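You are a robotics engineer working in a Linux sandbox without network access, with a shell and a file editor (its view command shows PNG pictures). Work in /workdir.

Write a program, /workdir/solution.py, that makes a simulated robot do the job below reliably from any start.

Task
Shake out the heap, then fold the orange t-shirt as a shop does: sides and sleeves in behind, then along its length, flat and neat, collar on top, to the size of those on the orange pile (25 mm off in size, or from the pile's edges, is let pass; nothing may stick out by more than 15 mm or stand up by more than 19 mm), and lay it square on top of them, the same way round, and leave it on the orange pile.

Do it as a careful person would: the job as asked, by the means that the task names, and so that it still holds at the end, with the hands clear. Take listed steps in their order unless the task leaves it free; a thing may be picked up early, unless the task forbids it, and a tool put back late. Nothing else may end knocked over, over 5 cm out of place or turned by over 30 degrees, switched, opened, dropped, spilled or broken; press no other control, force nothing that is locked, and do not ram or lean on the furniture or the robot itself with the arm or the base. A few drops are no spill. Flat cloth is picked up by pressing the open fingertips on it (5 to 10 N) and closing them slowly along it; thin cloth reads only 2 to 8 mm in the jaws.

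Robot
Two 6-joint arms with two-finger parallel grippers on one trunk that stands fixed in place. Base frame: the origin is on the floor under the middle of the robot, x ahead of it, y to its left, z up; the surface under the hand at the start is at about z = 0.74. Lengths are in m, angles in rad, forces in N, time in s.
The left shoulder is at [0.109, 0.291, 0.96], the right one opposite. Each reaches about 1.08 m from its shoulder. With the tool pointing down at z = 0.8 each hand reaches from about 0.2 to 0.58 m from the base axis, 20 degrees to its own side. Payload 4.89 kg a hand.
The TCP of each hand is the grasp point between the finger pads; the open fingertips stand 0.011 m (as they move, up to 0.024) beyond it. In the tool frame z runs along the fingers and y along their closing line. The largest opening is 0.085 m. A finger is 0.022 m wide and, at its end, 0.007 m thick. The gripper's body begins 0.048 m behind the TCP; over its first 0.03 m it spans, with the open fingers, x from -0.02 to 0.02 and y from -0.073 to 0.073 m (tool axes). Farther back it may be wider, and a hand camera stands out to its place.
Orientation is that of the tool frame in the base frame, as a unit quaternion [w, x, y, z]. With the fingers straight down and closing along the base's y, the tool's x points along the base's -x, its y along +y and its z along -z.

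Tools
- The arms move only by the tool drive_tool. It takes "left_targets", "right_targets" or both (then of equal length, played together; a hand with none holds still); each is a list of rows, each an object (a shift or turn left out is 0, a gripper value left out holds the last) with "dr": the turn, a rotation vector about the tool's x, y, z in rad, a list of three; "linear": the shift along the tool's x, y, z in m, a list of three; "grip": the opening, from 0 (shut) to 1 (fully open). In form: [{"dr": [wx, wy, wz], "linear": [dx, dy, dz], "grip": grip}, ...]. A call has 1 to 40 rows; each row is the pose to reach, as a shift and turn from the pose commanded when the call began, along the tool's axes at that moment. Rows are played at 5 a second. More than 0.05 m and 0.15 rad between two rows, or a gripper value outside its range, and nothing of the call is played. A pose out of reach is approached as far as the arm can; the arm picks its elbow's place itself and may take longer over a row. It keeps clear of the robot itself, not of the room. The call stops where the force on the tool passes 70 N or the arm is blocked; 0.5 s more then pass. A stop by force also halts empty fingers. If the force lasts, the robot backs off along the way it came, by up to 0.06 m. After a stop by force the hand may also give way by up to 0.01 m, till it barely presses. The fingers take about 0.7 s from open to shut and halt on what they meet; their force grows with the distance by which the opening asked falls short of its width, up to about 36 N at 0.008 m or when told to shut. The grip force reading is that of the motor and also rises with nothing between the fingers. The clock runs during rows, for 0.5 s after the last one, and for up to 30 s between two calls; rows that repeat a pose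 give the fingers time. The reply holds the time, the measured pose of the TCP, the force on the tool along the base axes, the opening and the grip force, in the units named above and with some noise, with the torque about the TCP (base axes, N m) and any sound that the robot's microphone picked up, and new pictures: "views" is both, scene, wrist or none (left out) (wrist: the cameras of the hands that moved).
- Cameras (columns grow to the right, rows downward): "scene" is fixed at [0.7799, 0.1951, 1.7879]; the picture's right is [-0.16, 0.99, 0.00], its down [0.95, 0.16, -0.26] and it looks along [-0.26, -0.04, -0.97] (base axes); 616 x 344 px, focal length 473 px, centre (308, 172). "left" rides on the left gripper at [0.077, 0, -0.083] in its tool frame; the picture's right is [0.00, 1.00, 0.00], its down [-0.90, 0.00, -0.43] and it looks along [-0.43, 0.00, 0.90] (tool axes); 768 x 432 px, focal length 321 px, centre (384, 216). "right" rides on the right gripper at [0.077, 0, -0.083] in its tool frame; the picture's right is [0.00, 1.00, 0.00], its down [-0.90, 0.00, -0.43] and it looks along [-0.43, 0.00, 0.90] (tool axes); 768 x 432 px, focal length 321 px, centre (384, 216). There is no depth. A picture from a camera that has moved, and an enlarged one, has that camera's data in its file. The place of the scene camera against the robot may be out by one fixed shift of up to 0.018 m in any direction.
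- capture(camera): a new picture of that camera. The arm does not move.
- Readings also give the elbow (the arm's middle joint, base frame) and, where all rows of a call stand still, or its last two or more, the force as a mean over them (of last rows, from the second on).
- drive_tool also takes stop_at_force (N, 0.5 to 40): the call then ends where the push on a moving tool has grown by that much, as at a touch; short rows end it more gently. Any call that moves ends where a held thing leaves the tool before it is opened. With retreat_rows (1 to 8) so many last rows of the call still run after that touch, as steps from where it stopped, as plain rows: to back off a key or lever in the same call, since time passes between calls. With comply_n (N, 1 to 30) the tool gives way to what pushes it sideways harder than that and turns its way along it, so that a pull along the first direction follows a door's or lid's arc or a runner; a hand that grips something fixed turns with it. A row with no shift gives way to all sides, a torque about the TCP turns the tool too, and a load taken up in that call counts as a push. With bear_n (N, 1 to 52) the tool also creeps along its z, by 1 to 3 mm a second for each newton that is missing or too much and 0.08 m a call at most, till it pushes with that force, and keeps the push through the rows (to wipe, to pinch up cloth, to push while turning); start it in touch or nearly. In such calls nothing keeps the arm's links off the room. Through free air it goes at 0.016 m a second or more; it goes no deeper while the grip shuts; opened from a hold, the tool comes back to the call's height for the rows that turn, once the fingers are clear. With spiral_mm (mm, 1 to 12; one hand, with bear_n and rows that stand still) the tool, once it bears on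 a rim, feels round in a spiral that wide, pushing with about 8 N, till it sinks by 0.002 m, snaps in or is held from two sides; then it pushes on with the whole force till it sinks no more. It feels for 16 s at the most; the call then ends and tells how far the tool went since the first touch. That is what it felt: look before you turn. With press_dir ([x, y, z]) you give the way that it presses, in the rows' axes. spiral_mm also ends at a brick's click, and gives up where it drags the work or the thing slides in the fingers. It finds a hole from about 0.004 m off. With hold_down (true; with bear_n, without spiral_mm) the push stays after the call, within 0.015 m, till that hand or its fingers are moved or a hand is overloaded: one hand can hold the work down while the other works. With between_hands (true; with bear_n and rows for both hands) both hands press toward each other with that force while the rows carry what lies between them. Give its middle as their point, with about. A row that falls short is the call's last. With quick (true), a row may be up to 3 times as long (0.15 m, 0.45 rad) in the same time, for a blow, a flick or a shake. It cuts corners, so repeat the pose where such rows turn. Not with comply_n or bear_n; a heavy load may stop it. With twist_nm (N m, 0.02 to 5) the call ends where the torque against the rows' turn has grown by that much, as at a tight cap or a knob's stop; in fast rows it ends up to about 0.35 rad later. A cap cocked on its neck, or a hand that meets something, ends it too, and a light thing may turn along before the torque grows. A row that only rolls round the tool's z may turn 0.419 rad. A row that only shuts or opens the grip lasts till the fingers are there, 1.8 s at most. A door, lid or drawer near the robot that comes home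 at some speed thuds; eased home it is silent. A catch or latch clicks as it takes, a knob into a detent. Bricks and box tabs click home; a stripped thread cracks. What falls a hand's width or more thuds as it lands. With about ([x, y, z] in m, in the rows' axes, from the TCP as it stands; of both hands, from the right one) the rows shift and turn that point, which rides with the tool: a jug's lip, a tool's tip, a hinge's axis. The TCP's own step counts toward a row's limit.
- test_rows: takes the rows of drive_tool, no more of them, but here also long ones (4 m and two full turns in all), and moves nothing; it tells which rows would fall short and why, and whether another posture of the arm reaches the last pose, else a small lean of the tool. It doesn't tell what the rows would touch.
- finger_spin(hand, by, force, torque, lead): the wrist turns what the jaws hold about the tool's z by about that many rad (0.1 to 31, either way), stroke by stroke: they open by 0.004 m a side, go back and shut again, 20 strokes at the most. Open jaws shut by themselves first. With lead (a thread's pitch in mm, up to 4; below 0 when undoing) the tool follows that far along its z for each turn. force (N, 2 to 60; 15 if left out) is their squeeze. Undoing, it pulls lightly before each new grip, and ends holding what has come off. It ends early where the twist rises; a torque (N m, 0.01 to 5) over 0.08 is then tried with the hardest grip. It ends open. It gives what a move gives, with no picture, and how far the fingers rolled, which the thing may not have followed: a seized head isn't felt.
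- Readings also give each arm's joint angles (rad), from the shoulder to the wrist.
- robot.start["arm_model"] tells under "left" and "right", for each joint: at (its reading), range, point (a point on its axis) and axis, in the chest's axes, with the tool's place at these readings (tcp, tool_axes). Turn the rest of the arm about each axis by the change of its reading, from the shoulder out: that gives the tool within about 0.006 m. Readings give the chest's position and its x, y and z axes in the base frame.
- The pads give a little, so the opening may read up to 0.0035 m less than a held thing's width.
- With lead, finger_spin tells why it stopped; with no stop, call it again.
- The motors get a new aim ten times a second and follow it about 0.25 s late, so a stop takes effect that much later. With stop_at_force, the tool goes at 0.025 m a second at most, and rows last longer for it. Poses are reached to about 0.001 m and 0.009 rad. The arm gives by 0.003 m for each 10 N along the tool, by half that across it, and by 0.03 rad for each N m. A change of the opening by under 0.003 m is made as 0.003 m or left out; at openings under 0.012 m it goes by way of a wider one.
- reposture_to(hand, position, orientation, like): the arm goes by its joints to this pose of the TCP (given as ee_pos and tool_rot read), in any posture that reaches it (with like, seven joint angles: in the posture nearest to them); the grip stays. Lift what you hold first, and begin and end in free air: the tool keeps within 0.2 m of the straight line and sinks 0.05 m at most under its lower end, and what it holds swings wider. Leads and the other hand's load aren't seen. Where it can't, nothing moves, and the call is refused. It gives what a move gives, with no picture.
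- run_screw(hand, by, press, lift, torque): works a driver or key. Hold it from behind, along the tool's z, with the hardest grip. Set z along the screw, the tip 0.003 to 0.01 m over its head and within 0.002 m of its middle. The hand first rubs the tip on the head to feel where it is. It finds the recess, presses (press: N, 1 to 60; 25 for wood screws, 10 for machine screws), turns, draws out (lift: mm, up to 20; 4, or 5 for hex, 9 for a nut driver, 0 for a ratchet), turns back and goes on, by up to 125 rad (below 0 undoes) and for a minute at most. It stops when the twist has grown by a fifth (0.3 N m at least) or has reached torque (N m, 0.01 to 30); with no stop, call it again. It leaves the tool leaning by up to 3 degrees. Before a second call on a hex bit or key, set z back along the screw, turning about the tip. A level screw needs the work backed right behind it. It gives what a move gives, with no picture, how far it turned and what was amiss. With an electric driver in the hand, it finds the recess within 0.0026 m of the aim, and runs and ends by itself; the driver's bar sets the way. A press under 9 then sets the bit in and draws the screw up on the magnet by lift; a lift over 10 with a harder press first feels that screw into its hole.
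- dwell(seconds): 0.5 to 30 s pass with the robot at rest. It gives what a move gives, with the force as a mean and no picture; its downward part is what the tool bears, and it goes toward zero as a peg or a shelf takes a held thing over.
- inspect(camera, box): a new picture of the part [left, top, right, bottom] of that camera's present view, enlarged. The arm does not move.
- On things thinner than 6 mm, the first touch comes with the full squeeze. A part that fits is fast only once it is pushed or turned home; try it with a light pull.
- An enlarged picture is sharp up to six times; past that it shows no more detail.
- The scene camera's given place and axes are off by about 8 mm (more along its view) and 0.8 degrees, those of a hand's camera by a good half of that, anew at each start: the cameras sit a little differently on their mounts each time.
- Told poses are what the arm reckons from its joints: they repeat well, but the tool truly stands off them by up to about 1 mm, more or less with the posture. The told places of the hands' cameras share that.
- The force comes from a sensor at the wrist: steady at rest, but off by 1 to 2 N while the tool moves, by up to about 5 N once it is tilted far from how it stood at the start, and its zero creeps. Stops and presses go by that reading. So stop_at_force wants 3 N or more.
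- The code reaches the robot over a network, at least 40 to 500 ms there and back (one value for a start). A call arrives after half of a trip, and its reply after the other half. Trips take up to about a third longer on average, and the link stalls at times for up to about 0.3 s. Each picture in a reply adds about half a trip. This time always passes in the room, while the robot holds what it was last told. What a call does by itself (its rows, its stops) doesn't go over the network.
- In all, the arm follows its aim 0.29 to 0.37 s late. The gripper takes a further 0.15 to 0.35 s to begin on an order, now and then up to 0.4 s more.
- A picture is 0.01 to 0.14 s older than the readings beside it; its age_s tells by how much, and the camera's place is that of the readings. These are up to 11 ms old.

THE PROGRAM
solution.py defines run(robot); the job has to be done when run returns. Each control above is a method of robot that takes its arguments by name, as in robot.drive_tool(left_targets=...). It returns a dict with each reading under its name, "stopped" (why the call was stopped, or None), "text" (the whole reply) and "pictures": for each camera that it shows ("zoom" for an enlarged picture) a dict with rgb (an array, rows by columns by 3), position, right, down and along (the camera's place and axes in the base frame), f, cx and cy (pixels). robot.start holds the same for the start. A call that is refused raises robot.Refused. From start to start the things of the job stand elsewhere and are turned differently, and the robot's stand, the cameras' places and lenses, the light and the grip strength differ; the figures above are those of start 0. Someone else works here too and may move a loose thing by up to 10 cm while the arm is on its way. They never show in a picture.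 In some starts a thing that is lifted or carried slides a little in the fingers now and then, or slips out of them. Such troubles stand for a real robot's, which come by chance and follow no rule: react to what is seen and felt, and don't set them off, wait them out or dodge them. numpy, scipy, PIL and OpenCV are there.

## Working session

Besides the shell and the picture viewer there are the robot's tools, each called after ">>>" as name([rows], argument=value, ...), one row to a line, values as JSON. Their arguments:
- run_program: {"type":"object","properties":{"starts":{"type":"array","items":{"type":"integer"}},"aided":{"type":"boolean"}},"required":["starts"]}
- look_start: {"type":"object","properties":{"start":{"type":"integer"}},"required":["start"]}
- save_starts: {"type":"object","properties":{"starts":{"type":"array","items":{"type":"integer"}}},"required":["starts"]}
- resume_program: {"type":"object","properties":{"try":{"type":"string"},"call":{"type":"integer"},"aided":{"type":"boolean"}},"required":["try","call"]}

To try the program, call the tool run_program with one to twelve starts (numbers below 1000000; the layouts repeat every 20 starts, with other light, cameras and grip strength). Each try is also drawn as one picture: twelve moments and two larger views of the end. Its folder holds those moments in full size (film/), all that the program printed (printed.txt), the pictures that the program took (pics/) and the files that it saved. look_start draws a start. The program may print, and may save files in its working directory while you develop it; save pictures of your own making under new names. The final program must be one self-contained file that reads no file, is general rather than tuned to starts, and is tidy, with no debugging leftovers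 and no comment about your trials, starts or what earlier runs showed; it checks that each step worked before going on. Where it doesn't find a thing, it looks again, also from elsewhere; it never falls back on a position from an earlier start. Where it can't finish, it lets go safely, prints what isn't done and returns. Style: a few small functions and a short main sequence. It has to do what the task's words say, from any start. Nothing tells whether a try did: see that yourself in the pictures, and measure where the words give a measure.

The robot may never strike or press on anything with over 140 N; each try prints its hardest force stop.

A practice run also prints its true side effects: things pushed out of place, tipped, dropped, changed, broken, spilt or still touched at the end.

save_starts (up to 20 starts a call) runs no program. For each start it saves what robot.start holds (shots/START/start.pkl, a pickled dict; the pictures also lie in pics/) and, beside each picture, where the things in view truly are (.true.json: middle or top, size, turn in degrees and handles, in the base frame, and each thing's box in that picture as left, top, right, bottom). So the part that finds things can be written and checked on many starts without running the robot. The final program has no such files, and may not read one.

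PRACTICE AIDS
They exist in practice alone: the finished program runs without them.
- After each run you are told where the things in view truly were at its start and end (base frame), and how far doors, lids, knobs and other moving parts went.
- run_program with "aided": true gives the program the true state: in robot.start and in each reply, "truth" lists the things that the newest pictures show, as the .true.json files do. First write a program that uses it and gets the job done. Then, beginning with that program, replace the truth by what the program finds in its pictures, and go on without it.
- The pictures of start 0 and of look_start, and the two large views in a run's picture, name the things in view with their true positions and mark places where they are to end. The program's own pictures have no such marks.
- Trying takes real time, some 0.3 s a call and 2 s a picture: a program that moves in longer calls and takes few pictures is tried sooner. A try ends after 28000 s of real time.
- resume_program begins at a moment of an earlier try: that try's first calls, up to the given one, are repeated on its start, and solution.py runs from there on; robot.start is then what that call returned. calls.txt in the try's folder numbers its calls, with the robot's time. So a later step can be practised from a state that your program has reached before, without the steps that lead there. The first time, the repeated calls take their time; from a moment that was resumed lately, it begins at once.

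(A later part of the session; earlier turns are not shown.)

```bash
cd /workdir && ls && cat build.sh && wc -l p_*.py && cat p_head.py && cat p_move.py
```

```text
body.py
build.sh
cal.py
clear.py
e1.py
e2.py
e3.py
fin.py
geo.py
holds.py
kin.py
lib0.py
log.txt
mk.py
mock.py
mock2.py
montage.py
p_dbg.py
p_head.py
p_move.py
p_see.py
p_steps.py
pics
runs
see.py
shots
solution.py
st.py
start0
t1.py
t2.py
t3.py
tags.py
top.py
v
variants.txt
#!/bin/bash
cd /workdir
cat p_head.py p_see.py p_move.py p_steps.py > body.py
( cat body.py; echo "VARIANTS = $(cat variants.txt 2>/dev/null || echo {})"; cat p_dbg.py ) > solution.py
cat p_head.py p_see.py > see.py
   59 p_dbg.py
   58 p_head.py
  157 p_move.py
  138 p_see.py
  326 p_steps.py
  738 total
"""Shake out the heaped t-shirt, fold it as a shop does and lay it on the orange pile.

The shirt is hung by its lowest point until the hands have two opposite corners, spread face up
with the collar to the right, and folded under three times: near side, far side, lower half.
"""
import cv2
import numpy as np
from scipy import ndimage, optimize
from scipy.spatial.transform import Rotation

LEFT, RIGHT = HANDS = ("left", "right")
OTHER = {LEFT: RIGHT, RIGHT: LEFT}
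SIDE = {LEFT: 1.0, RIGHT: -1.0}
ARM_BASE = {LEFT: np.array([0.06, 0.42]), RIGHT: np.array([0.06, -0.42])}
TABLE = 0.74
PILE_TOP = TABLE + 0.045
WIDTH, LENGTH = 0.286, 0.372        # a folded shirt

# Half of the shirt's outline as (u, v): u across from its middle, v from the collar to the hem.
HALF = np.array([[0, 0.017], [0.045, 0.013], [0.078, 0], [0.093, 0.015], [0.21, 0.074], [0.373, 0.193],
                 [0.285, 0.317], [0.24, 0.299], [0.242, 0.67], [0, 0.67]])
SLEEVE_TIP, HEM_CORNER = HALF[5], HALF[8]
WHEEL = 0.182                       # v of the white wheel on the chest

CELL = 0.002
CORNER = np.array([0.26, -0.70])
GRID = CORNER + CELL * np.moveaxis(np.mgrid[:440, :690], 0, -1)


class Trouble(Exception):
    """A step did not work."""


def unit(v):
    return np.asarray(v, float) / np.linalg.norm(v)


def heading(angle):
    return np.array([np.cos(angle), np.sin(angle)])


def angle_of(v):
    return np.arctan2(v[1], v[0])


class Frame:
    """Place of a flat thing: (u, v) on it -> (x, y). Its v axis points at the given angle."""

    def __init__(self, origin, angle, mirror=1):
        self.origin, self.angle, self.mirror = np.asarray(origin, float), angle, mirror
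        self.axes = np.array([mirror * heading(angle - np.pi / 2), heading(angle)])

    def __call__(self, uv):
        return self.origin + np.asarray(uv) @ self.axes

    def local(self, xy):
        return (np.asarray(xy) - self.origin) @ self.axes.T


# ---------------------------------------------------------------- moving

SLOW, BRISK, FREE = (0.045, 0.13), (0.075, 0.25), (0.12, 0.36)      # m and rad per row


def turned(vector):
    return Rotation.from_rotvec(vector).as_matrix()


def aim(direction, tilt=0.0):
    """The tool, leaning from straight down toward a direction, its camera behind, closing across it."""
    return turned([0, 0, direction]) @ turned([0, np.pi - tilt, 0])


def inward(hand, turn=0.0, tilt=0.0):
    """The tool facing the other hand. Without a turn, the hands stand in a line along y."""
    return aim(turn - SIDE[hand] * np.pi / 2, tilt)


def outward_angle(hand, xy):
    return angle_of(np.asarray(xy)[:2] - ARM_BASE[hand])


def pose(hand, xy, z, tool):
    """A position and this orientation, leant away from the shoulder as far as the arm's reach needs."""
    place, direction = np.r_[xy[:2], z], outward_angle(hand, xy)
    for lean in np.arange(0, 1.7, 0.03):
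        leant = turned(np.r_[heading(direction - np.pi / 2), 0] * lean) @ tool
        wrist = place - 0.2425 * leant[:, 2] - np.r_[ARM_BASE[hand], 0.96]
        plane = angle_of(wrist) + SIDE[hand] * np.arcsin(min(1, 0.127 / np.hypot(*wrist[:2])))
        normal = np.r_[heading(plane + np.pi / 2), 0]
        wrist -= 0.1 * unit(np.cross(leant[:, 2], normal))
        if np.linalg.norm(wrist - normal * (wrist @ normal)) < 0.8:
            break
    return place, leant


def abreast(middle, z, span, turn=0.0, tilts=(0.0, 0.0)):
    """Both hands a span apart, facing each other."""
    half = span / 2 * heading(turn + np.pi / 2)
    return {hand: pose(hand, np.asarray(middle) + SIDE[hand] * half, z, inward(hand, turn, tilt))
            for hand, tilt in zip(HANDS, tilts)}


class Arms:
    """The two arms, driven by poses in the base frame."""

    def __init__(self, robot):
        self.robot, self.reply = robot, robot.start

    def at(self, hand):
        return np.array(self.reply[hand + "_ee_pos"])

    def tool(self, hand):
        return Rotation.from_quat(np.roll(self.reply[hand + "_tool_rot"], -1)).as_matrix()

    def holds(self, hand):
        return 0.0008 < self.reply[hand + "_finger_gap"] < 0.02

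    def span(self):
        return np.linalg.norm(self.at(LEFT) - self.at(RIGHT))

    def shifted(self, hands, shift):
        return {hand: (self.at(hand) + shift, self.tool(hand)) for hand in hands}

    def picture(self, camera):
        reply = self.robot.capture(camera=camera)
        DBG.truth(reply)  #D
        return reply["pictures"][camera]

    def play(self, steps, grips=None, **options):
        """One row for each step (hand -> pose); grips is hand -> an opening, or one for each row."""
        for first in range(0, len(steps), 40):
            rows = {}
            for hand in steps[0]:
                place, tool = self.at(hand), self.tool(hand)
                rows[hand + "_targets"] = mine = []
                for i, step in list(enumerate(steps))[first:first + 40]:
                    mine.append({"linear": (tool.T @ (step[hand][0] - place)).tolist(),
                                 "dr": Rotation.from_matrix(tool.T @ step[hand][1]).as_rotvec().tolist()})
                    if hand in (grips or {}):
                        mine[-1]["grip"] = float(np.broadcast_to(grips[hand], len(steps))[i])
            self.reply = self.robot.drive_tool(**rows, **options)
            DBG.call(self)  #D
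            if self.reply["stopped"]:
                raise Trouble(self.reply["stopped"])

    def move(self, *stations, pace=SLOW, rest=0, **options):
        """Go in straight lines through the stations (hand -> pose), then rest for some rows."""
        now = self.shifted({hand for station in stations for hand in station}, 0)
        steps = []
        for station in stations:
            goal = {**now, **station}
            ways = {hand: (goal[hand][0] - place, Rotation.from_matrix(tool.T @ goal[hand][1]).as_rotvec())
                    for hand, (place, tool) in now.items()}
            count = 1 + int(max(max(np.linalg.norm(way, axis=1) / pace) for way in ways.values()))
            steps += [{hand: (place + share * ways[hand][0], tool @ turned(share * ways[hand][1]))
                       for hand, (place, tool) in now.items()} for share in np.arange(1, count + 1) / count]
            now = goal
        self.play(steps + [now] * rest, quick=pace != SLOW, **options)

    def carry(self, *stations, hands=HANDS, **options):
        """Move with the cloth, and check that it is still held."""
        self.move(*stations, **options)
        if not all(self.holds(hand) for hand in hands):
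            raise Trouble("the shirt slipped out of the fingers")


def pinch(arms, spots, opening=0.5, side=0):
    """Pinch up the cloth at the spots (hand -> point, tool). The finger on the given side of x stays put."""
    for attempt in range(3):
        above = {hand: pose(hand, point, point[2] + 0.034, tool) for hand, (point, tool) in spots.items()}
        arms.move({hand: (place + [0, 0, 0.07], tool) for hand, (place, tool) in above.items()},
                  pace=FREE, grips=dict.fromkeys(spots, opening), rest=1)
        arms.move(above)
        shut = np.r_[np.zeros(3), np.linspace(0, 1, 7), 1, 1]
        slide = {hand: arms.tool(hand)[:, 1] * 0.04 * opening for hand in spots}
        slide = {hand: way * (np.sign(way[0] + way[1] / 9) * side or 0.3) for hand, way in slide.items()}
        arms.play([{hand: (arms.at(hand) + share * slide[hand], arms.tool(hand)) for hand in spots} for share in shut],
                  dict.fromkeys(spots, np.maximum(opening * (1 - shut), DBG.ajar)), bear_n=7)
        arms.move(*[arms.shifted(spots, [0, 0, z]) for z in (0.001, 0.002, 0.003, 0.006, 0.015)], rest=2,
                  views="wrist",  #D
                  grips=dict.fromkeys(spots, 0))
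        DBG.note("pinched")  #D
        spots = {hand: spot for hand, spot in spots.items() if not arms.holds(hand)}
        opening += 0.15
        if not spots:
            return
    raise Trouble("the cloth could not be pinched up")


def tauten(arms, step=0.005):
    """Draw the hands apart until the cloth between them is taut."""
    way, pulls = unit(arms.at(LEFT) - arms.at(RIGHT)), []
    for i in range(12):
        arms.carry({hand: (arms.at(hand) + SIDE[hand] * way * min(i, 1) * step / 2, arms.tool(hand)) for hand in HANDS},
                   rest=3)
        pulls.append(np.subtract(arms.reply["right_mean force"], arms.reply["left_mean force"]) @ way / 2)
        if pulls[-1] - min(pulls) > DBG.pull:
            break
    DBG.note("taut", arms.span(), np.round(np.array(pulls) - min(pulls), 1).tolist())  #D


def let_go(arms, hands, onward=(0, 0)):
    """Open the fingers and draw them off upward, brushing the pinched ridge over on the way."""
    onward = np.r_[onward, 0]
    style = DBG.style if onward.any() else 0  #D
    if style == 2:  #D
        opening = np.r_[np.zeros(4), np.linspace(0, 0.45, 5), 0.45, 0.45]  #D
        arms.play([arms.shifted(hands, onward * 0.04 * o) for o in opening], dict.fromkeys(hands, opening), bear_n=4)  #D
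        return arms.move(arms.shifted(hands, [0, 0, 0.02]), arms.shifted(hands, [0, 0, 0.1]))  #D
    if style == 0: onward = 0 * onward  #D
    arms.move(*[arms.shifted(hands, 0)] * 4, arms.shifted(hands, 0.02 * onward + [0, 0, 0.004]),
              arms.shifted(hands, 0.04 * onward + [0, 0, 0.02]), arms.shifted(hands, 0.04 * onward + [0, 0, 0.1]),
              grips=dict.fromkeys(hands, 0.35))
```

```bash
cd /workdir && cat p_see.py
```

```text
# ---------------------------------------------------------------- seeing

def colours(picture, points):
    """Redness, yellowness and log brightness at these 3-D points; NaN where they are out of sight."""
    rays = points - np.asarray(picture["position"])
    depth = np.maximum(rays @ np.asarray(picture["along"]), 1e-6)
    a, b = rays @ np.asarray(picture["right"]) / depth, rays @ np.asarray(picture["down"]) / depth
    r, g, blue = np.moveaxis(np.log(cv2.GaussianBlur(picture["rgb"].astype(np.float32), (0, 0), 0.8) + 4), -1, 0)
    columns, rows = (np.float32(picture[c] + picture["f"] * t - 0.5) for c, t in (("cx", a), ("cy", b)))
    seen = cv2.remap(np.dstack([r - g, g - blue, g]), columns, rows, cv2.INTER_LINEAR, borderValue=[np.nan] * 3)
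    seen[(b > 0.10) & (np.abs(a) > 0.36 - 0.3 * b)] = np.nan        # behind the open fingers
    return seen


def level(z):
    return np.dstack([GRID, np.full(GRID.shape[:2], z)])


def table_colour(picture):
    seen = colours(picture, level(TABLE))[(GRID[..., 0] > 0.45) & (np.abs(GRID[..., 1]) < 0.45)]
    seen = seen[np.isfinite(seen[:, 0])]
    return np.median(seen[seen[:, 2] > np.percentile(seen[:, 2], 60)], axis=0)


def orangeness(seen, table):
    """+1 on orange cloth, -1 off it, 0 where nothing is seen."""
    return np.nan_to_num(np.clip((seen[..., 0] - table[0] - 0.15) / 0.08, -1, 1))


def value_at(image, xy):
    cells = np.moveaxis((np.asarray(xy) - CORNER) / CELL, -1, 0)
    return ndimage.map_coordinates(image, cells, order=1)


def largest(mask):
    labels, count = ndimage.label(ndimage.binary_opening(mask, iterations=2))
    if not count:
        raise Trouble("no cloth is seen")
    return labels == 1 + np.argmax(np.bincount(labels.ravel())[1:])


def within(xy, radius):
    return np.linalg.norm(GRID - xy, axis=-1) < radius


def cloth_and_print(orange):
    """The whole cloth (+1, -1 or 0 as above), and where it is printed on."""
    whole = ndimage.binary_fill_holes(orange > 0)
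    return np.where(whole, 1, orange), whole & (orange < 0)


def outline(*lines):
    """Points and outward normals along lines that run anticlockwise round a shape."""
    points, normals = [], []
    for line in lines:
        for a, b in zip(np.asarray(line, float)[:-1], np.asarray(line, float)[1:]):
            n = max(1, round(np.linalg.norm(b - a) / 0.015))
            points += [a + (b - a) * (i + 0.5) / n for i in range(n)]
            normals += [unit([b[1] - a[1], a[0] - b[0]])] * n
    return np.array(points), np.array(normals)


def mirrored(line):
    return np.asarray(line)[::-1] * [-1, 1]


def folded(length):
    """The outline of a shirt with both sides folded in, down to this v."""
    half = np.vstack([HALF[:4], [[WIDTH / 2, 0.04], [WIDTH / 2, length], [0, length]]])
    return outline(half, mirrored(half))


def agreement(cloth, frame, shape, margin):
    """For each outline point: 1 where cloth lies inside it and none outside."""
    points, normals = shape
    return (value_at(cloth, frame(points - margin * normals)) - value_at(cloth, frame(points + margin * normals))) / 2


def find_shape(cloth, shape, angles, mirrors=(1,)):
    """The frame in which the outline fits the cloth best, and the share of its seen points that fit."""
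    coarse = ndimage.gaussian_filter(cloth, 2)[::3, ::3].astype(np.float32)
    coarse, (points, normals), found = np.pad(coarse, 60), shape, []
    for frame in (Frame([0, 0], angle, mirror) for angle in angles for mirror in mirrors):
        cells = [np.rint(frame(points + side * normals) / (3 * CELL)).astype(int) for side in (-0.012, 0.012)]
        low = np.vstack(cells).min(0)
        kernel = np.zeros(np.vstack(cells).max(0) - low + 1, np.float32)
        for where, sign in zip(cells, (1, -1)):
            np.add.at(kernel, tuple((where - low).T), sign)
        _, score, _, (column, row) = cv2.minMaxLoc(cv2.matchTemplate(coarse, kernel, cv2.TM_CCORR))
        found.append((score, CORNER + 3 * CELL * (np.array([row, column]) - low - 60), frame))
    _, origin, frame = max(found, key=lambda f: f[0])
    smooth = ndimage.gaussian_filter(cloth, 2.5)

    def moved(step):
        trial = Frame([0, 0], frame.angle + 4 * step[2], frame.mirror)
        return Frame(origin + step[:2] + frame(points.mean(0)) - trial(points.mean(0)), trial.angle, trial.mirror)

    best = moved(optimize.minimize(lambda step: -agreement(smooth, moved(step), shape, 0.005).sum(), np.zeros(3),
                                   method="Nelder-Mead",
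                                   options={"initial_simplex": np.eye(4, 3) * 0.006, "xatol": 2e-4}).x)
    seen = np.abs(value_at(cloth, best(points + 0.012 * normals))) > 0.01
    return best, np.sum(agreement(cloth, best, shape, 0.012) > 0.6) / max(seen.sum(), len(points) / 2)


def reach(cloth, start, way):
    """How far the cloth goes on from start along this unit vector; NaN if it runs out of sight."""
    steps = np.arange(0, 0.4, 0.001)
    lanes = start + steps[:, None, None] * way + np.linspace(-0.01, 0.01, 5)[:, None] * [way[1], -way[0]]
    profile = value_at(cloth, lanes).mean(1)
    end = np.argmax(profile <= 0)
    return steps[end] if profile[end:end + 8].min() < -0.5 else np.nan


def side_line(cloth, frame, side, first, last):
    """u of the cloth's edge on this side, as a straight function of v."""
    vs = np.arange(first, last, 0.02)
    us = side * np.array([reach(cloth, frame([0, v]), side * frame.axes[0]) for v in vs])
    seen = np.isfinite(us)
    DBG.note("side", side, np.int32(1000 * us[seen]).tolist())  #D
    if seen.sum() < 3:
        raise Trouble("the shirt's side is not seen")
    return np.poly1d(np.polyfit(vs[seen], us[seen], 1))


def find_print(white):
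    """The shirt's frame from the wheel and the line of text on its chest; None if they don't show."""
    blobs = ndimage.binary_fill_holes(ndimage.binary_closing(white, iterations=3))
    depth = CELL * ndimage.distance_transform_edt(blobs)
    if depth.max() < 0.018:
        return None
    wheel = GRID[blobs & within(GRID[np.unravel_index(depth.argmax(), depth.shape)], 0.052)].mean(0)
    text = GRID[white & within(wheel, 0.13) & ~within(wheel, 0.052)]
    if len(text) < 80:
        return None
    across = np.linalg.eigh(np.cov(text.T))[1][:, 0]
    across *= np.sign(across @ (text.mean(0) - wheel))
    return Frame(wheel - WHEEL * across, angle_of(across))
```

```bash
cd /workdir && cat p_steps.py
```

```text
# ---------------------------------------------------------------- the work place

class Bench:
    """What the hands' cameras know of the table and the pile."""

    def __init__(self, arms):
        self.arms = arms
        pictures = self.look_down({LEFT: (0.6, 0.42), RIGHT: (0.62, -0.48)})
        self.table = {hand: table_colour(picture) for hand, picture in pictures.items()}
        seen = colours(pictures[RIGHT], level(TABLE))
        wood = (np.abs(seen - self.table[RIGHT]) < [0.1, 0.15, 0.5]).all(-1)
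        x, y = GRID[:, 0, 0], GRID[0, :, 1]
        self.near = x[np.argmax(wood[:, (y > -0.48) & (y < -0.3)].mean(1) > 0.5)]
        self.right = y[np.argmax(wood[(x > 0.45) & (x < 0.95)].mean(0) > 0.5)]
        self.find_pile(pictures[LEFT])
        self.cloth, self.white = self.chart({RIGHT: pictures[RIGHT]})
        DBG.note("bench", self.near, self.right)  #D

    def look_down(self, places):
        self.arms.move({hand: (np.r_[xy, 1.25], inward(hand)) for hand, xy in places.items()},
                       pace=FREE, grips=dict.fromkeys(places, 1), rest=2, views="both")
        DBG.note("looked")  #D
        return {hand: self.arms.reply["pictures"][hand] for hand in places}

    def find_pile(self, picture):
        """The pile's frame has its origin in the middle, and v runs from the collar to the fold."""
        cloth, _ = cloth_and_print(orangeness(colours(picture, level(PILE_TOP - 0.005)), self.table[LEFT]))
        top, share = find_shape(cloth, folded(LENGTH), np.radians(np.arange(140, 221, 4)))
        self.pile = Frame(top([0, LENGTH / 2 + 0.005]), top.angle)
        DBG.note("pile", self.pile.origin, np.degrees(self.pile.angle) - 270, share)  #D
        if share < 0.4:
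            raise Trouble("the orange pile is not seen")

    def pile_edge(self, x):
        """y of the right edge of the pile's board, taken on to this x."""
        corner = self.pile([-WIDTH / 2 - 0.015, 0])
        return corner[1] + (x - corner[0]) * np.tan(self.pile.angle)

    def on_pile(self, xy, margin):
        return (np.abs(self.pile.local(xy)) < [WIDTH / 2 + margin, LENGTH / 2 + margin]).all(-1)

    def ground(self, xy):
        return np.r_[xy, PILE_TOP if self.on_pile(xy, 0.015) else TABLE]

    def room(self):
        """Where to fold: x of the near fold and y of the collar. If room is short, the hem goes well onto the pile."""
        x = self.near + 0.1
        y = min(self.pile_edge(x), self.pile_edge(x + WIDTH)) - HEM_CORNER[1] + 0.003
        if y > self.right - 0.03:
            return x, min(y, self.right + 0.02)
        x = self.pile([0.02 - WIDTH / 2, 0.075 - LENGTH / 2])[0] - WIDTH
        return x, max(self.pile_edge(0.6) - 0.58, self.pile_edge(x + WIDTH) - 0.58, self.right + 0.01)

    def chart(self, pictures):
        """The shirt on the free table as seen from above, each place from the nearest camera."""
        orange, nearest = np.zeros(GRID.shape[:2]), np.full(GRID.shape[:2], np.inf)
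        for hand, picture in pictures.items():
            seen = orangeness(colours(picture, level(TABLE + 0.005)), self.table[hand])
            away = np.where(seen != 0, np.linalg.norm(GRID - picture["position"][:2], axis=-1), np.inf)
            orange, nearest = np.where(away < nearest, seen, orange), np.minimum(away, nearest)
        orange[(GRID[..., 0] < self.near + 0.006) | (GRID[..., 1] < self.right + 0.004) | self.on_pile(GRID, 0.025)] = 0
        DBG.save(orange)  #D
        return cloth_and_print(orange)

    def survey(self, places=None):
        self.cloth, self.white = self.chart(self.look_down(places or {LEFT: (0.62, 0.09), RIGHT: (0.62, -0.46)}))


# ---------------------------------------------------------------- shaking out

MIDDLE = np.array([0.56, -0.12])    # where the shirt is hung up


def grab_heap(arms, bench):
    """Take the top of the heap, or else the middle of the shirt, with the right hand."""
    shirt = largest(bench.cloth > 0)
    depth = ndimage.distance_transform_edt(shirt)
    spot = GRID[depth > 0.6 * depth.max()].mean(0)
    if value_at(bench.cloth, [spot]) < 0.5:
        spot = GRID[np.unravel_index(depth.argmax(), depth.shape)]
    camera = arms.at(RIGHT)[:2] - [0, 0.077]
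    top = spot + 0.07 * (camera - spot)             # the heap is high, so it shows too far off
    DBG.note("heap", spot, top)  #D
    arms.move({RIGHT: pose(RIGHT, top, TABLE + 0.2, aim(0.8))}, pace=FREE, grips={RIGHT: 0.7})
    arms.move({RIGHT: pose(RIGHT, top, TABLE + 0.07, aim(0.8))}, rest=1)
    arms.move(*[arms.shifted([RIGHT], [0, 0, 0.001 * i]) for i in range(8)], grips={RIGHT: 0})
    DBG.note("grabbed")  #D
    if not arms.holds(RIGHT):
        pinch(arms, {RIGHT: (bench.ground(spot), aim(0.8))})


def hang_up(arms, bench, hand, height):
    """Let the shirt hang from one hand alone, and return its lowest point as the other hand sees it."""
    other, side = OTHER[hand], SIDE[hand]
    raised = lambda z, tilt: pose(hand, MIDDLE, z, aim(outward_angle(hand, MIDDLE), tilt))
    top = raised(height, 1.57 if height > 1.5 else 1.05)
    eye = np.r_[0.5, MIDDLE[1] - side * 0.36, 1.02], aim(side * 1.41, 1.08)
    if arms.holds(other):
        aside = np.r_[MIDDLE - [0, side * 0.33], 1.15], aim(side * 1.0, 0.7)
        arms.carry({hand: (np.r_[MIDDLE + [0, side * 0.07], 1.25], raised(1.25, 0.8)[1]), other: aside},
                   hands=[hand], pace=BRISK)
        stations = [{other: aside}] * 3
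    else:
        stations = [{**arms.shifted([hand], [0, 0, 0.15]), other: (eye[0] + [0, -side * 0.05, 0.15], inward(other))}]
    arms.carry(*stations, {hand: top, other: eye}, hands=[hand], pace=BRISK, grips={other: 1}, rest=3)
    picture = arms.picture(other)
    sideways = np.r_[heading(angle_of(MIDDLE - picture["position"][:2]) + np.pi / 2), 0]
    drop, offset = np.mgrid[0:min(0.75, height - TABLE - 0.05):0.003, -0.22:0.22:0.003]
    points = top[0] + offset[..., None] * sideways - drop[..., None] * [0, 0, 1]
    seen = colours(picture, points)
    shirt = points[largest((orangeness(seen, bench.table[other]) > 0) & (seen[..., 2] > 2.9))]
    lowest = shirt[shirt[:, 2] < shirt[:, 2].min() + 0.006].mean(0)
    DBG.note("hang", hand, "length", height - lowest[2])  #D
    return lowest


def catch_lowest(arms, bench, hand, lowest, catcher):
    """Trail the hanging shirt's lowest point on the table and pinch it there."""
    other, side = OTHER[hand], SIDE[hand]
    touch = arms.at(hand) - [0, 0, lowest[2] - TABLE]
    tool = aim(outward_angle(hand, MIDDLE), 1.4 if touch[2] > 1.36 else 1.05)
    arms.carry(*[{hand: (touch + [0, side * y, z], tool),
                  other: (np.r_[MIDDLE + [0, side * y2], z2], inward(other, 0, tilt))}
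                 for y, z, y2, z2, tilt in ((0, 0.02, -0.2, 0.98, 0.4), (0.12, -0.05, -0.1, 0.96, 0.2),
                                            (0.32, -0.17, 0.02, 0.93, 0))], hands=[hand], views="both")
    cloth, _ = bench.chart({other: arms.reply["pictures"][other]})
    end = GRID[largest((cloth > 0) & (np.abs(GRID - [lowest[0], MIDDLE[1] + side * 0.03]).max(-1) < 0.17))]
    tip = end[side * end[:, 1] < (side * end[:, 1]).min() + 0.004].mean(0)
    spot = end[np.linalg.norm(end - tip, axis=1) < 0.045].mean(0)
    DBG.note("tip", tip, spot)  #D
    if catcher == hand:
        arms.move({hand: (np.r_[MIDDLE + [0, side * 0.26], TABLE + 0.12], aim(outward_angle(hand, MIDDLE), 0.3)),
                   other: (np.r_[MIDDLE - [0, side * 0.4], 1.15], inward(other))}, pace=BRISK)
        let_go(arms, [hand])
    pinch(arms, {catcher: (bench.ground(spot), inward(catcher))})


def take_corners(arms, bench, hand, fresh):
    """Pass the shirt from hand to hand by its lowest point until two far corners are held; their distance."""
    for _ in range(6):
        lowest = hang_up(arms, bench, hand, 1.45 if fresh else 1.66)
        length = arms.at(hand)[2] - lowest[2]
        # Held in its middle, the shirt mostly hangs lowest with a sleeve, which is for the right hand.
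        catcher = RIGHT if fresh and length < 0.47 else OTHER[hand]
        catch_lowest(arms, bench, hand, lowest, catcher)
        if length > 0.68 and not fresh:
            return length - 0.045
        hand, fresh = catcher, False
    raise Trouble("no two corners were found")


def hang_between(arms, span, hang, y, turn=0.0):
    """Lift the shirt clear of the table between the hands, the right one at y."""
    lifted = max(arms.at(LEFT)[2], arms.at(RIGHT)[2], TABLE + 0.2)
    middle = [np.clip((arms.at(LEFT)[0] + arms.at(RIGHT)[0]) / 2, 0.5, 0.75), y + span / 2]
    arms.carry({hand: pose(hand, arms.at(hand), lifted, inward(hand, turn)) for hand in HANDS},
               abreast(middle, TABLE + hang + 0.04, span, turn), pace=BRISK, views="both")
    DBG.note("hanging")  #D


def draw_out(arms, bench, hang, start, end, y, height, turn=0.0):
    """Touch down with the hanging shirt at x = start, and draw it out till the hands are at x = end and this height."""
    span, way = arms.span(), np.sign(end - start)
    last = abreast([end, y + span / 2], 0, span, turn)
    steps = {hand: [0, 0, PILE_TOP - TABLE if bench.on_pile(place[:2], 0.035) else 0] for hand, (place, _) in last.items()}

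    def station(x, z):
        both = abreast([x, y + span / 2], TABLE + z, span, turn)
        return {hand: (place + steps[hand], tool) for hand, (place, tool) in both.items()}

    arms.carry(station(start, hang + 0.04), station(start, hang + 0.01), pace=BRISK)
    slope = min(1, (abs(end - start) - 0.05) / (hang - 0.06))
    arms.carry(*[station(start + way * (0.03 + slope * drop), max(height, hang - 0.02 - drop))
                 for drop in np.linspace(0, hang - 0.08, 4)], station(end, height), views="both")
    DBG.note("laid")  #D


def shake_out(arms, bench):
    """End with the shirt spread face up and the left hand on a hem corner; returns the shirt's frame."""
    hand = next((hand for hand in HANDS if arms.holds(hand)), None)
    fresh, away = hand is None, False
    if fresh:
        grab_heap(arms, bench)
    shoulder = outline(np.vstack([mirrored(HALF[1:3]), HALF[:8], [[0.241, 0.42]]]))
    for _ in range(4):
        span = take_corners(arms, bench, hand or RIGHT, fresh)
        y = min(bench.pile_edge(0.6), 0.15) + 0.03 - span
        hang_between(arms, span, 0.48, y)
        arms.play([arms.shifted(HANDS, [x, 0, 0]) for x in (0.09, 0.09, -0.04, -0.04, 0.09, 0.09, 0, 0)], quick=True)
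        draw_out(arms, bench, 0.48, *((0.42, 0.93) if away else (0.89, 0.38)), y, 0.08)
        let_go(arms, [RIGHT])
        bench.survey({RIGHT: (0.66, -0.38)})
        shirt, share = find_shape(bench.cloth, shoulder, np.radians(np.arange(0, 360, 4)), mirrors=(1, -1))
        face_up = np.sum(bench.white & within(shirt([0, WHEEL]), 0.06)) > 40
        DBG.note("diag", share, np.degrees(shirt.angle), shirt.mirror, face_up, shirt(HEM_CORNER))  #D
        hand, fresh, away = LEFT, False, False
        if share > 0.55:
            if face_up and np.linalg.norm(shirt(HEM_CORNER) - arms.at(LEFT)[:2]) < 0.2:
                return shirt
            # Begin again from the free sleeve. Which sleeve it is tells which way the front will face.
            pinch(arms, {RIGHT: (bench.ground(shirt([0.33, 0.203])), aim(0))})
            hand, away = RIGHT, (shirt.mirror > 0) == face_up
        DBG.limit(arms, 125)  #D
    raise Trouble("the shirt would not spread out")


def lay_flat(arms, bench, shirt):
    """Take the shoulder above the held hem corner and lay the shirt out with its collar to the right."""
    pinch(arms, {RIGHT: (bench.ground(shirt([0.18, 0.085])), inward(RIGHT, shirt.angle - np.pi / 2))})
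    y, turn = bench.room()[1] + 0.085, -0.1 * shirt.mirror
    hang_between(arms, np.clip(arms.span(), 0.52, 0.56), 0.56, y, turn)
    tauten(arms, 0.008)
    draw_out(arms, bench, 0.56, *((0.40, 0.925) if shirt.mirror > 0 else (0.99, 0.465)), y, 0.05, turn)
    let_go(arms, HANDS)


# ---------------------------------------------------------------- folding

SHOULDER_V, HEM_V = 0.07, 0.635     # where the side folds are pinched
TOP_WIDTH, HEM_WIDTH = 0.28, 0.27


def find_front(bench):
    bench.survey()
    shirt = find_print(bench.white)
    if shirt is None or abs(shirt.angle - np.pi / 2) > 0.5:
        raise Trouble("the shirt does not lie face up with its collar to the right")
    DBG.note("front", shirt.origin, np.degrees(shirt.angle))  #D
    return shirt


def pinch_fold_line(arms, bench, shirt, u_top, u_hem, side):
    """Pinch the shirt a little way in from its shoulder and from its hem."""
    top, hem = shirt([u_top, SHOULDER_V]), shirt([u_hem, HEM_V])
    way = unit(hem - top)
    top = top + way * np.nan_to_num(0.13 - reach(bench.cloth, top + 0.1 * way, -way))
    top = top + way * max(0, bench.right + 0.022 - top[1])
    hem = hem + way * np.fmin(0, reach(bench.cloth, hem - 0.1 * way, way) - 0.135)
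    DBG.note("fold line", u_top, u_hem, shirt.local(top), shirt.local(hem), top, hem, bench.ground(hem)[2])  #D
    pinch(arms, {hand: (bench.ground(xy), inward(hand, angle_of(way) - np.pi / 2))
                 for hand, xy in ((LEFT, hem), (RIGHT, top))}, side=side)


def fold_near_side(arms, bench, open_side):
    """Lift the shirt by the near fold line and lay it down again over the side that hangs from it."""
    shirt = find_front(bench)
    middle = side_line(bench.cloth, shirt, open_side, 0.38, 0.59)(HEM_V) - open_side * HEM_CORNER[0]
    pinch_fold_line(arms, bench, shirt, -TOP_WIDTH / 2, middle - HEM_WIDTH / 2, side=1)
    x, y = bench.room() + np.array([0.015, SHOULDER_V])
    hang_between(arms, arms.span(), 0.525, y)
    tauten(arms)
    draw_out(arms, bench, 0.525, x + 0.5, x, y, 0.032)
    let_go(arms, HANDS, [-1, 0])


def fold_far_side(arms, bench):
    """Turn the far fold line up like a page until its side hangs free, and lay it back over that side."""
    shirt = find_front(bench)
    near = side_line(bench.cloth, shirt, -1, 0.08, 0.59)
    pinch_fold_line(arms, bench, shirt, near(SHOULDER_V) + TOP_WIDTH, near(HEM_V) + HEM_WIDTH, side=-1)
    tauten(arms)
    held = arms.shifted(HANDS, 0)
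    across = heading(angle_of(arms.at(LEFT) - arms.at(RIGHT)) - np.pi / 2)
    page = lambda *path: [{hand: pose(hand, place[:2] + u * across, place[2] + z, tool)
                           for hand, (place, tool) in held.items()} for u, z in path]
    arms.carry(*page((0, 0.03), (-0.04, 0.115), (-0.115, 0.185), (-0.2, 0.225)), rest=1, views="both")
    DBG.note("page up")  #D
    arms.carry(*page((-0.195, 0.195), (-0.015, 0.01), (DBG.over, -0.008)), views="both")
    DBG.note("page down")  #D
    let_go(arms, HANDS, across)


def fold_onto_pile(arms, bench):
    """Lift the strip by its cross fold, so that its lower half hangs behind, and lay it on the pile."""
    DBG.stereo(arms, RIGHT, [0.6, -0.25], TABLE, "strip views")  #D
    shirt = find_front(bench)
    near, far = (side_line(bench.cloth, shirt, side, 0.08, 0.59) for side in (-1, 1))
    axis = (near + far) / 2
    middle, way = shirt([axis(LENGTH), LENGTH + 0.004]), unit(shirt([axis(1), 1]) - shirt([axis(0), 0]))
    DBG.note("strip", (far - near)([0.07, 0.372, 0.635]), axis(WHEEL), np.degrees(angle_of(way)))  #D
    span, turn, tilts = DBG.span, angle_of(way) - np.pi, (0.1, 0.28)
    hands = abreast(middle, TABLE, span, turn, tilts)
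    pinch(arms, {hand: (hands[hand][0], inward(hand, turn, tilt)) for hand, tilt in zip(HANDS, tilts)})
    arms.carry(arms.shifted(HANDS, [0, 0, 0.02]))
    tauten(arms, 0.003)
    span, middle, up = arms.span(), (arms.at(LEFT) + arms.at(RIGHT))[:2] / 2, PILE_TOP + LENGTH + 0.04
    arms.carry(*[abreast(middle - back * way, z, span, turn, tilts)
                 for back, z in ((0.03, TABLE + 0.12), (0.11, TABLE + 0.28), (0.1, up))], views="both")
    DBG.note("packet hangs")  #D
    pile, squared = bench.pile, bench.pile.angle - np.pi
    along = lambda v, z: abreast(pile([0, v - LENGTH / 2]), PILE_TOP + z, span, squared, tilts)
    arms.carry(abreast((middle + pile([0, -0.2])) / 2, up, span, (turn + squared) / 2, tilts),
               along(-0.01, up - PILE_TOP), rest=3, views="both")
    DBG.note("over pile")  #D
    arms.carry(along(-0.01, LENGTH + 0.005), along(0.035, LENGTH - 0.03), along(0.175, LENGTH - 0.165),
               along(LENGTH - 0.055, 0.065), along(LENGTH - 0.016, 0.036), pace=SLOW, views="both")
    DBG.note("packet laid")  #D
    let_go(arms, HANDS, pile.axes[1])


def check_pile(arms, bench):
    DBG.finish(arms, bench)  #D


def run(robot):
    arms = Arms(robot)
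    DBG.begin(robot)  #D
    bench = Bench(arms)
    for attempt in range(3):
        try:
            if attempt and not any(map(arms.holds, HANDS)):
                bench.survey()
            shirt = shake_out(arms, bench)
            lay_flat(arms, bench, shirt)
            fold_near_side(arms, bench, -shirt.mirror)
            fold_far_side(arms, bench)
            fold_onto_pile(arms, bench)
            check_pile(arms, bench)
            return
        except (Trouble, robot.Refused) as trouble:
            DBG.note("TROUBLE", repr(trouble))  #D
            if arms.reply["t"] > 70: break  #D
    print("The shirt is not folded.")
```

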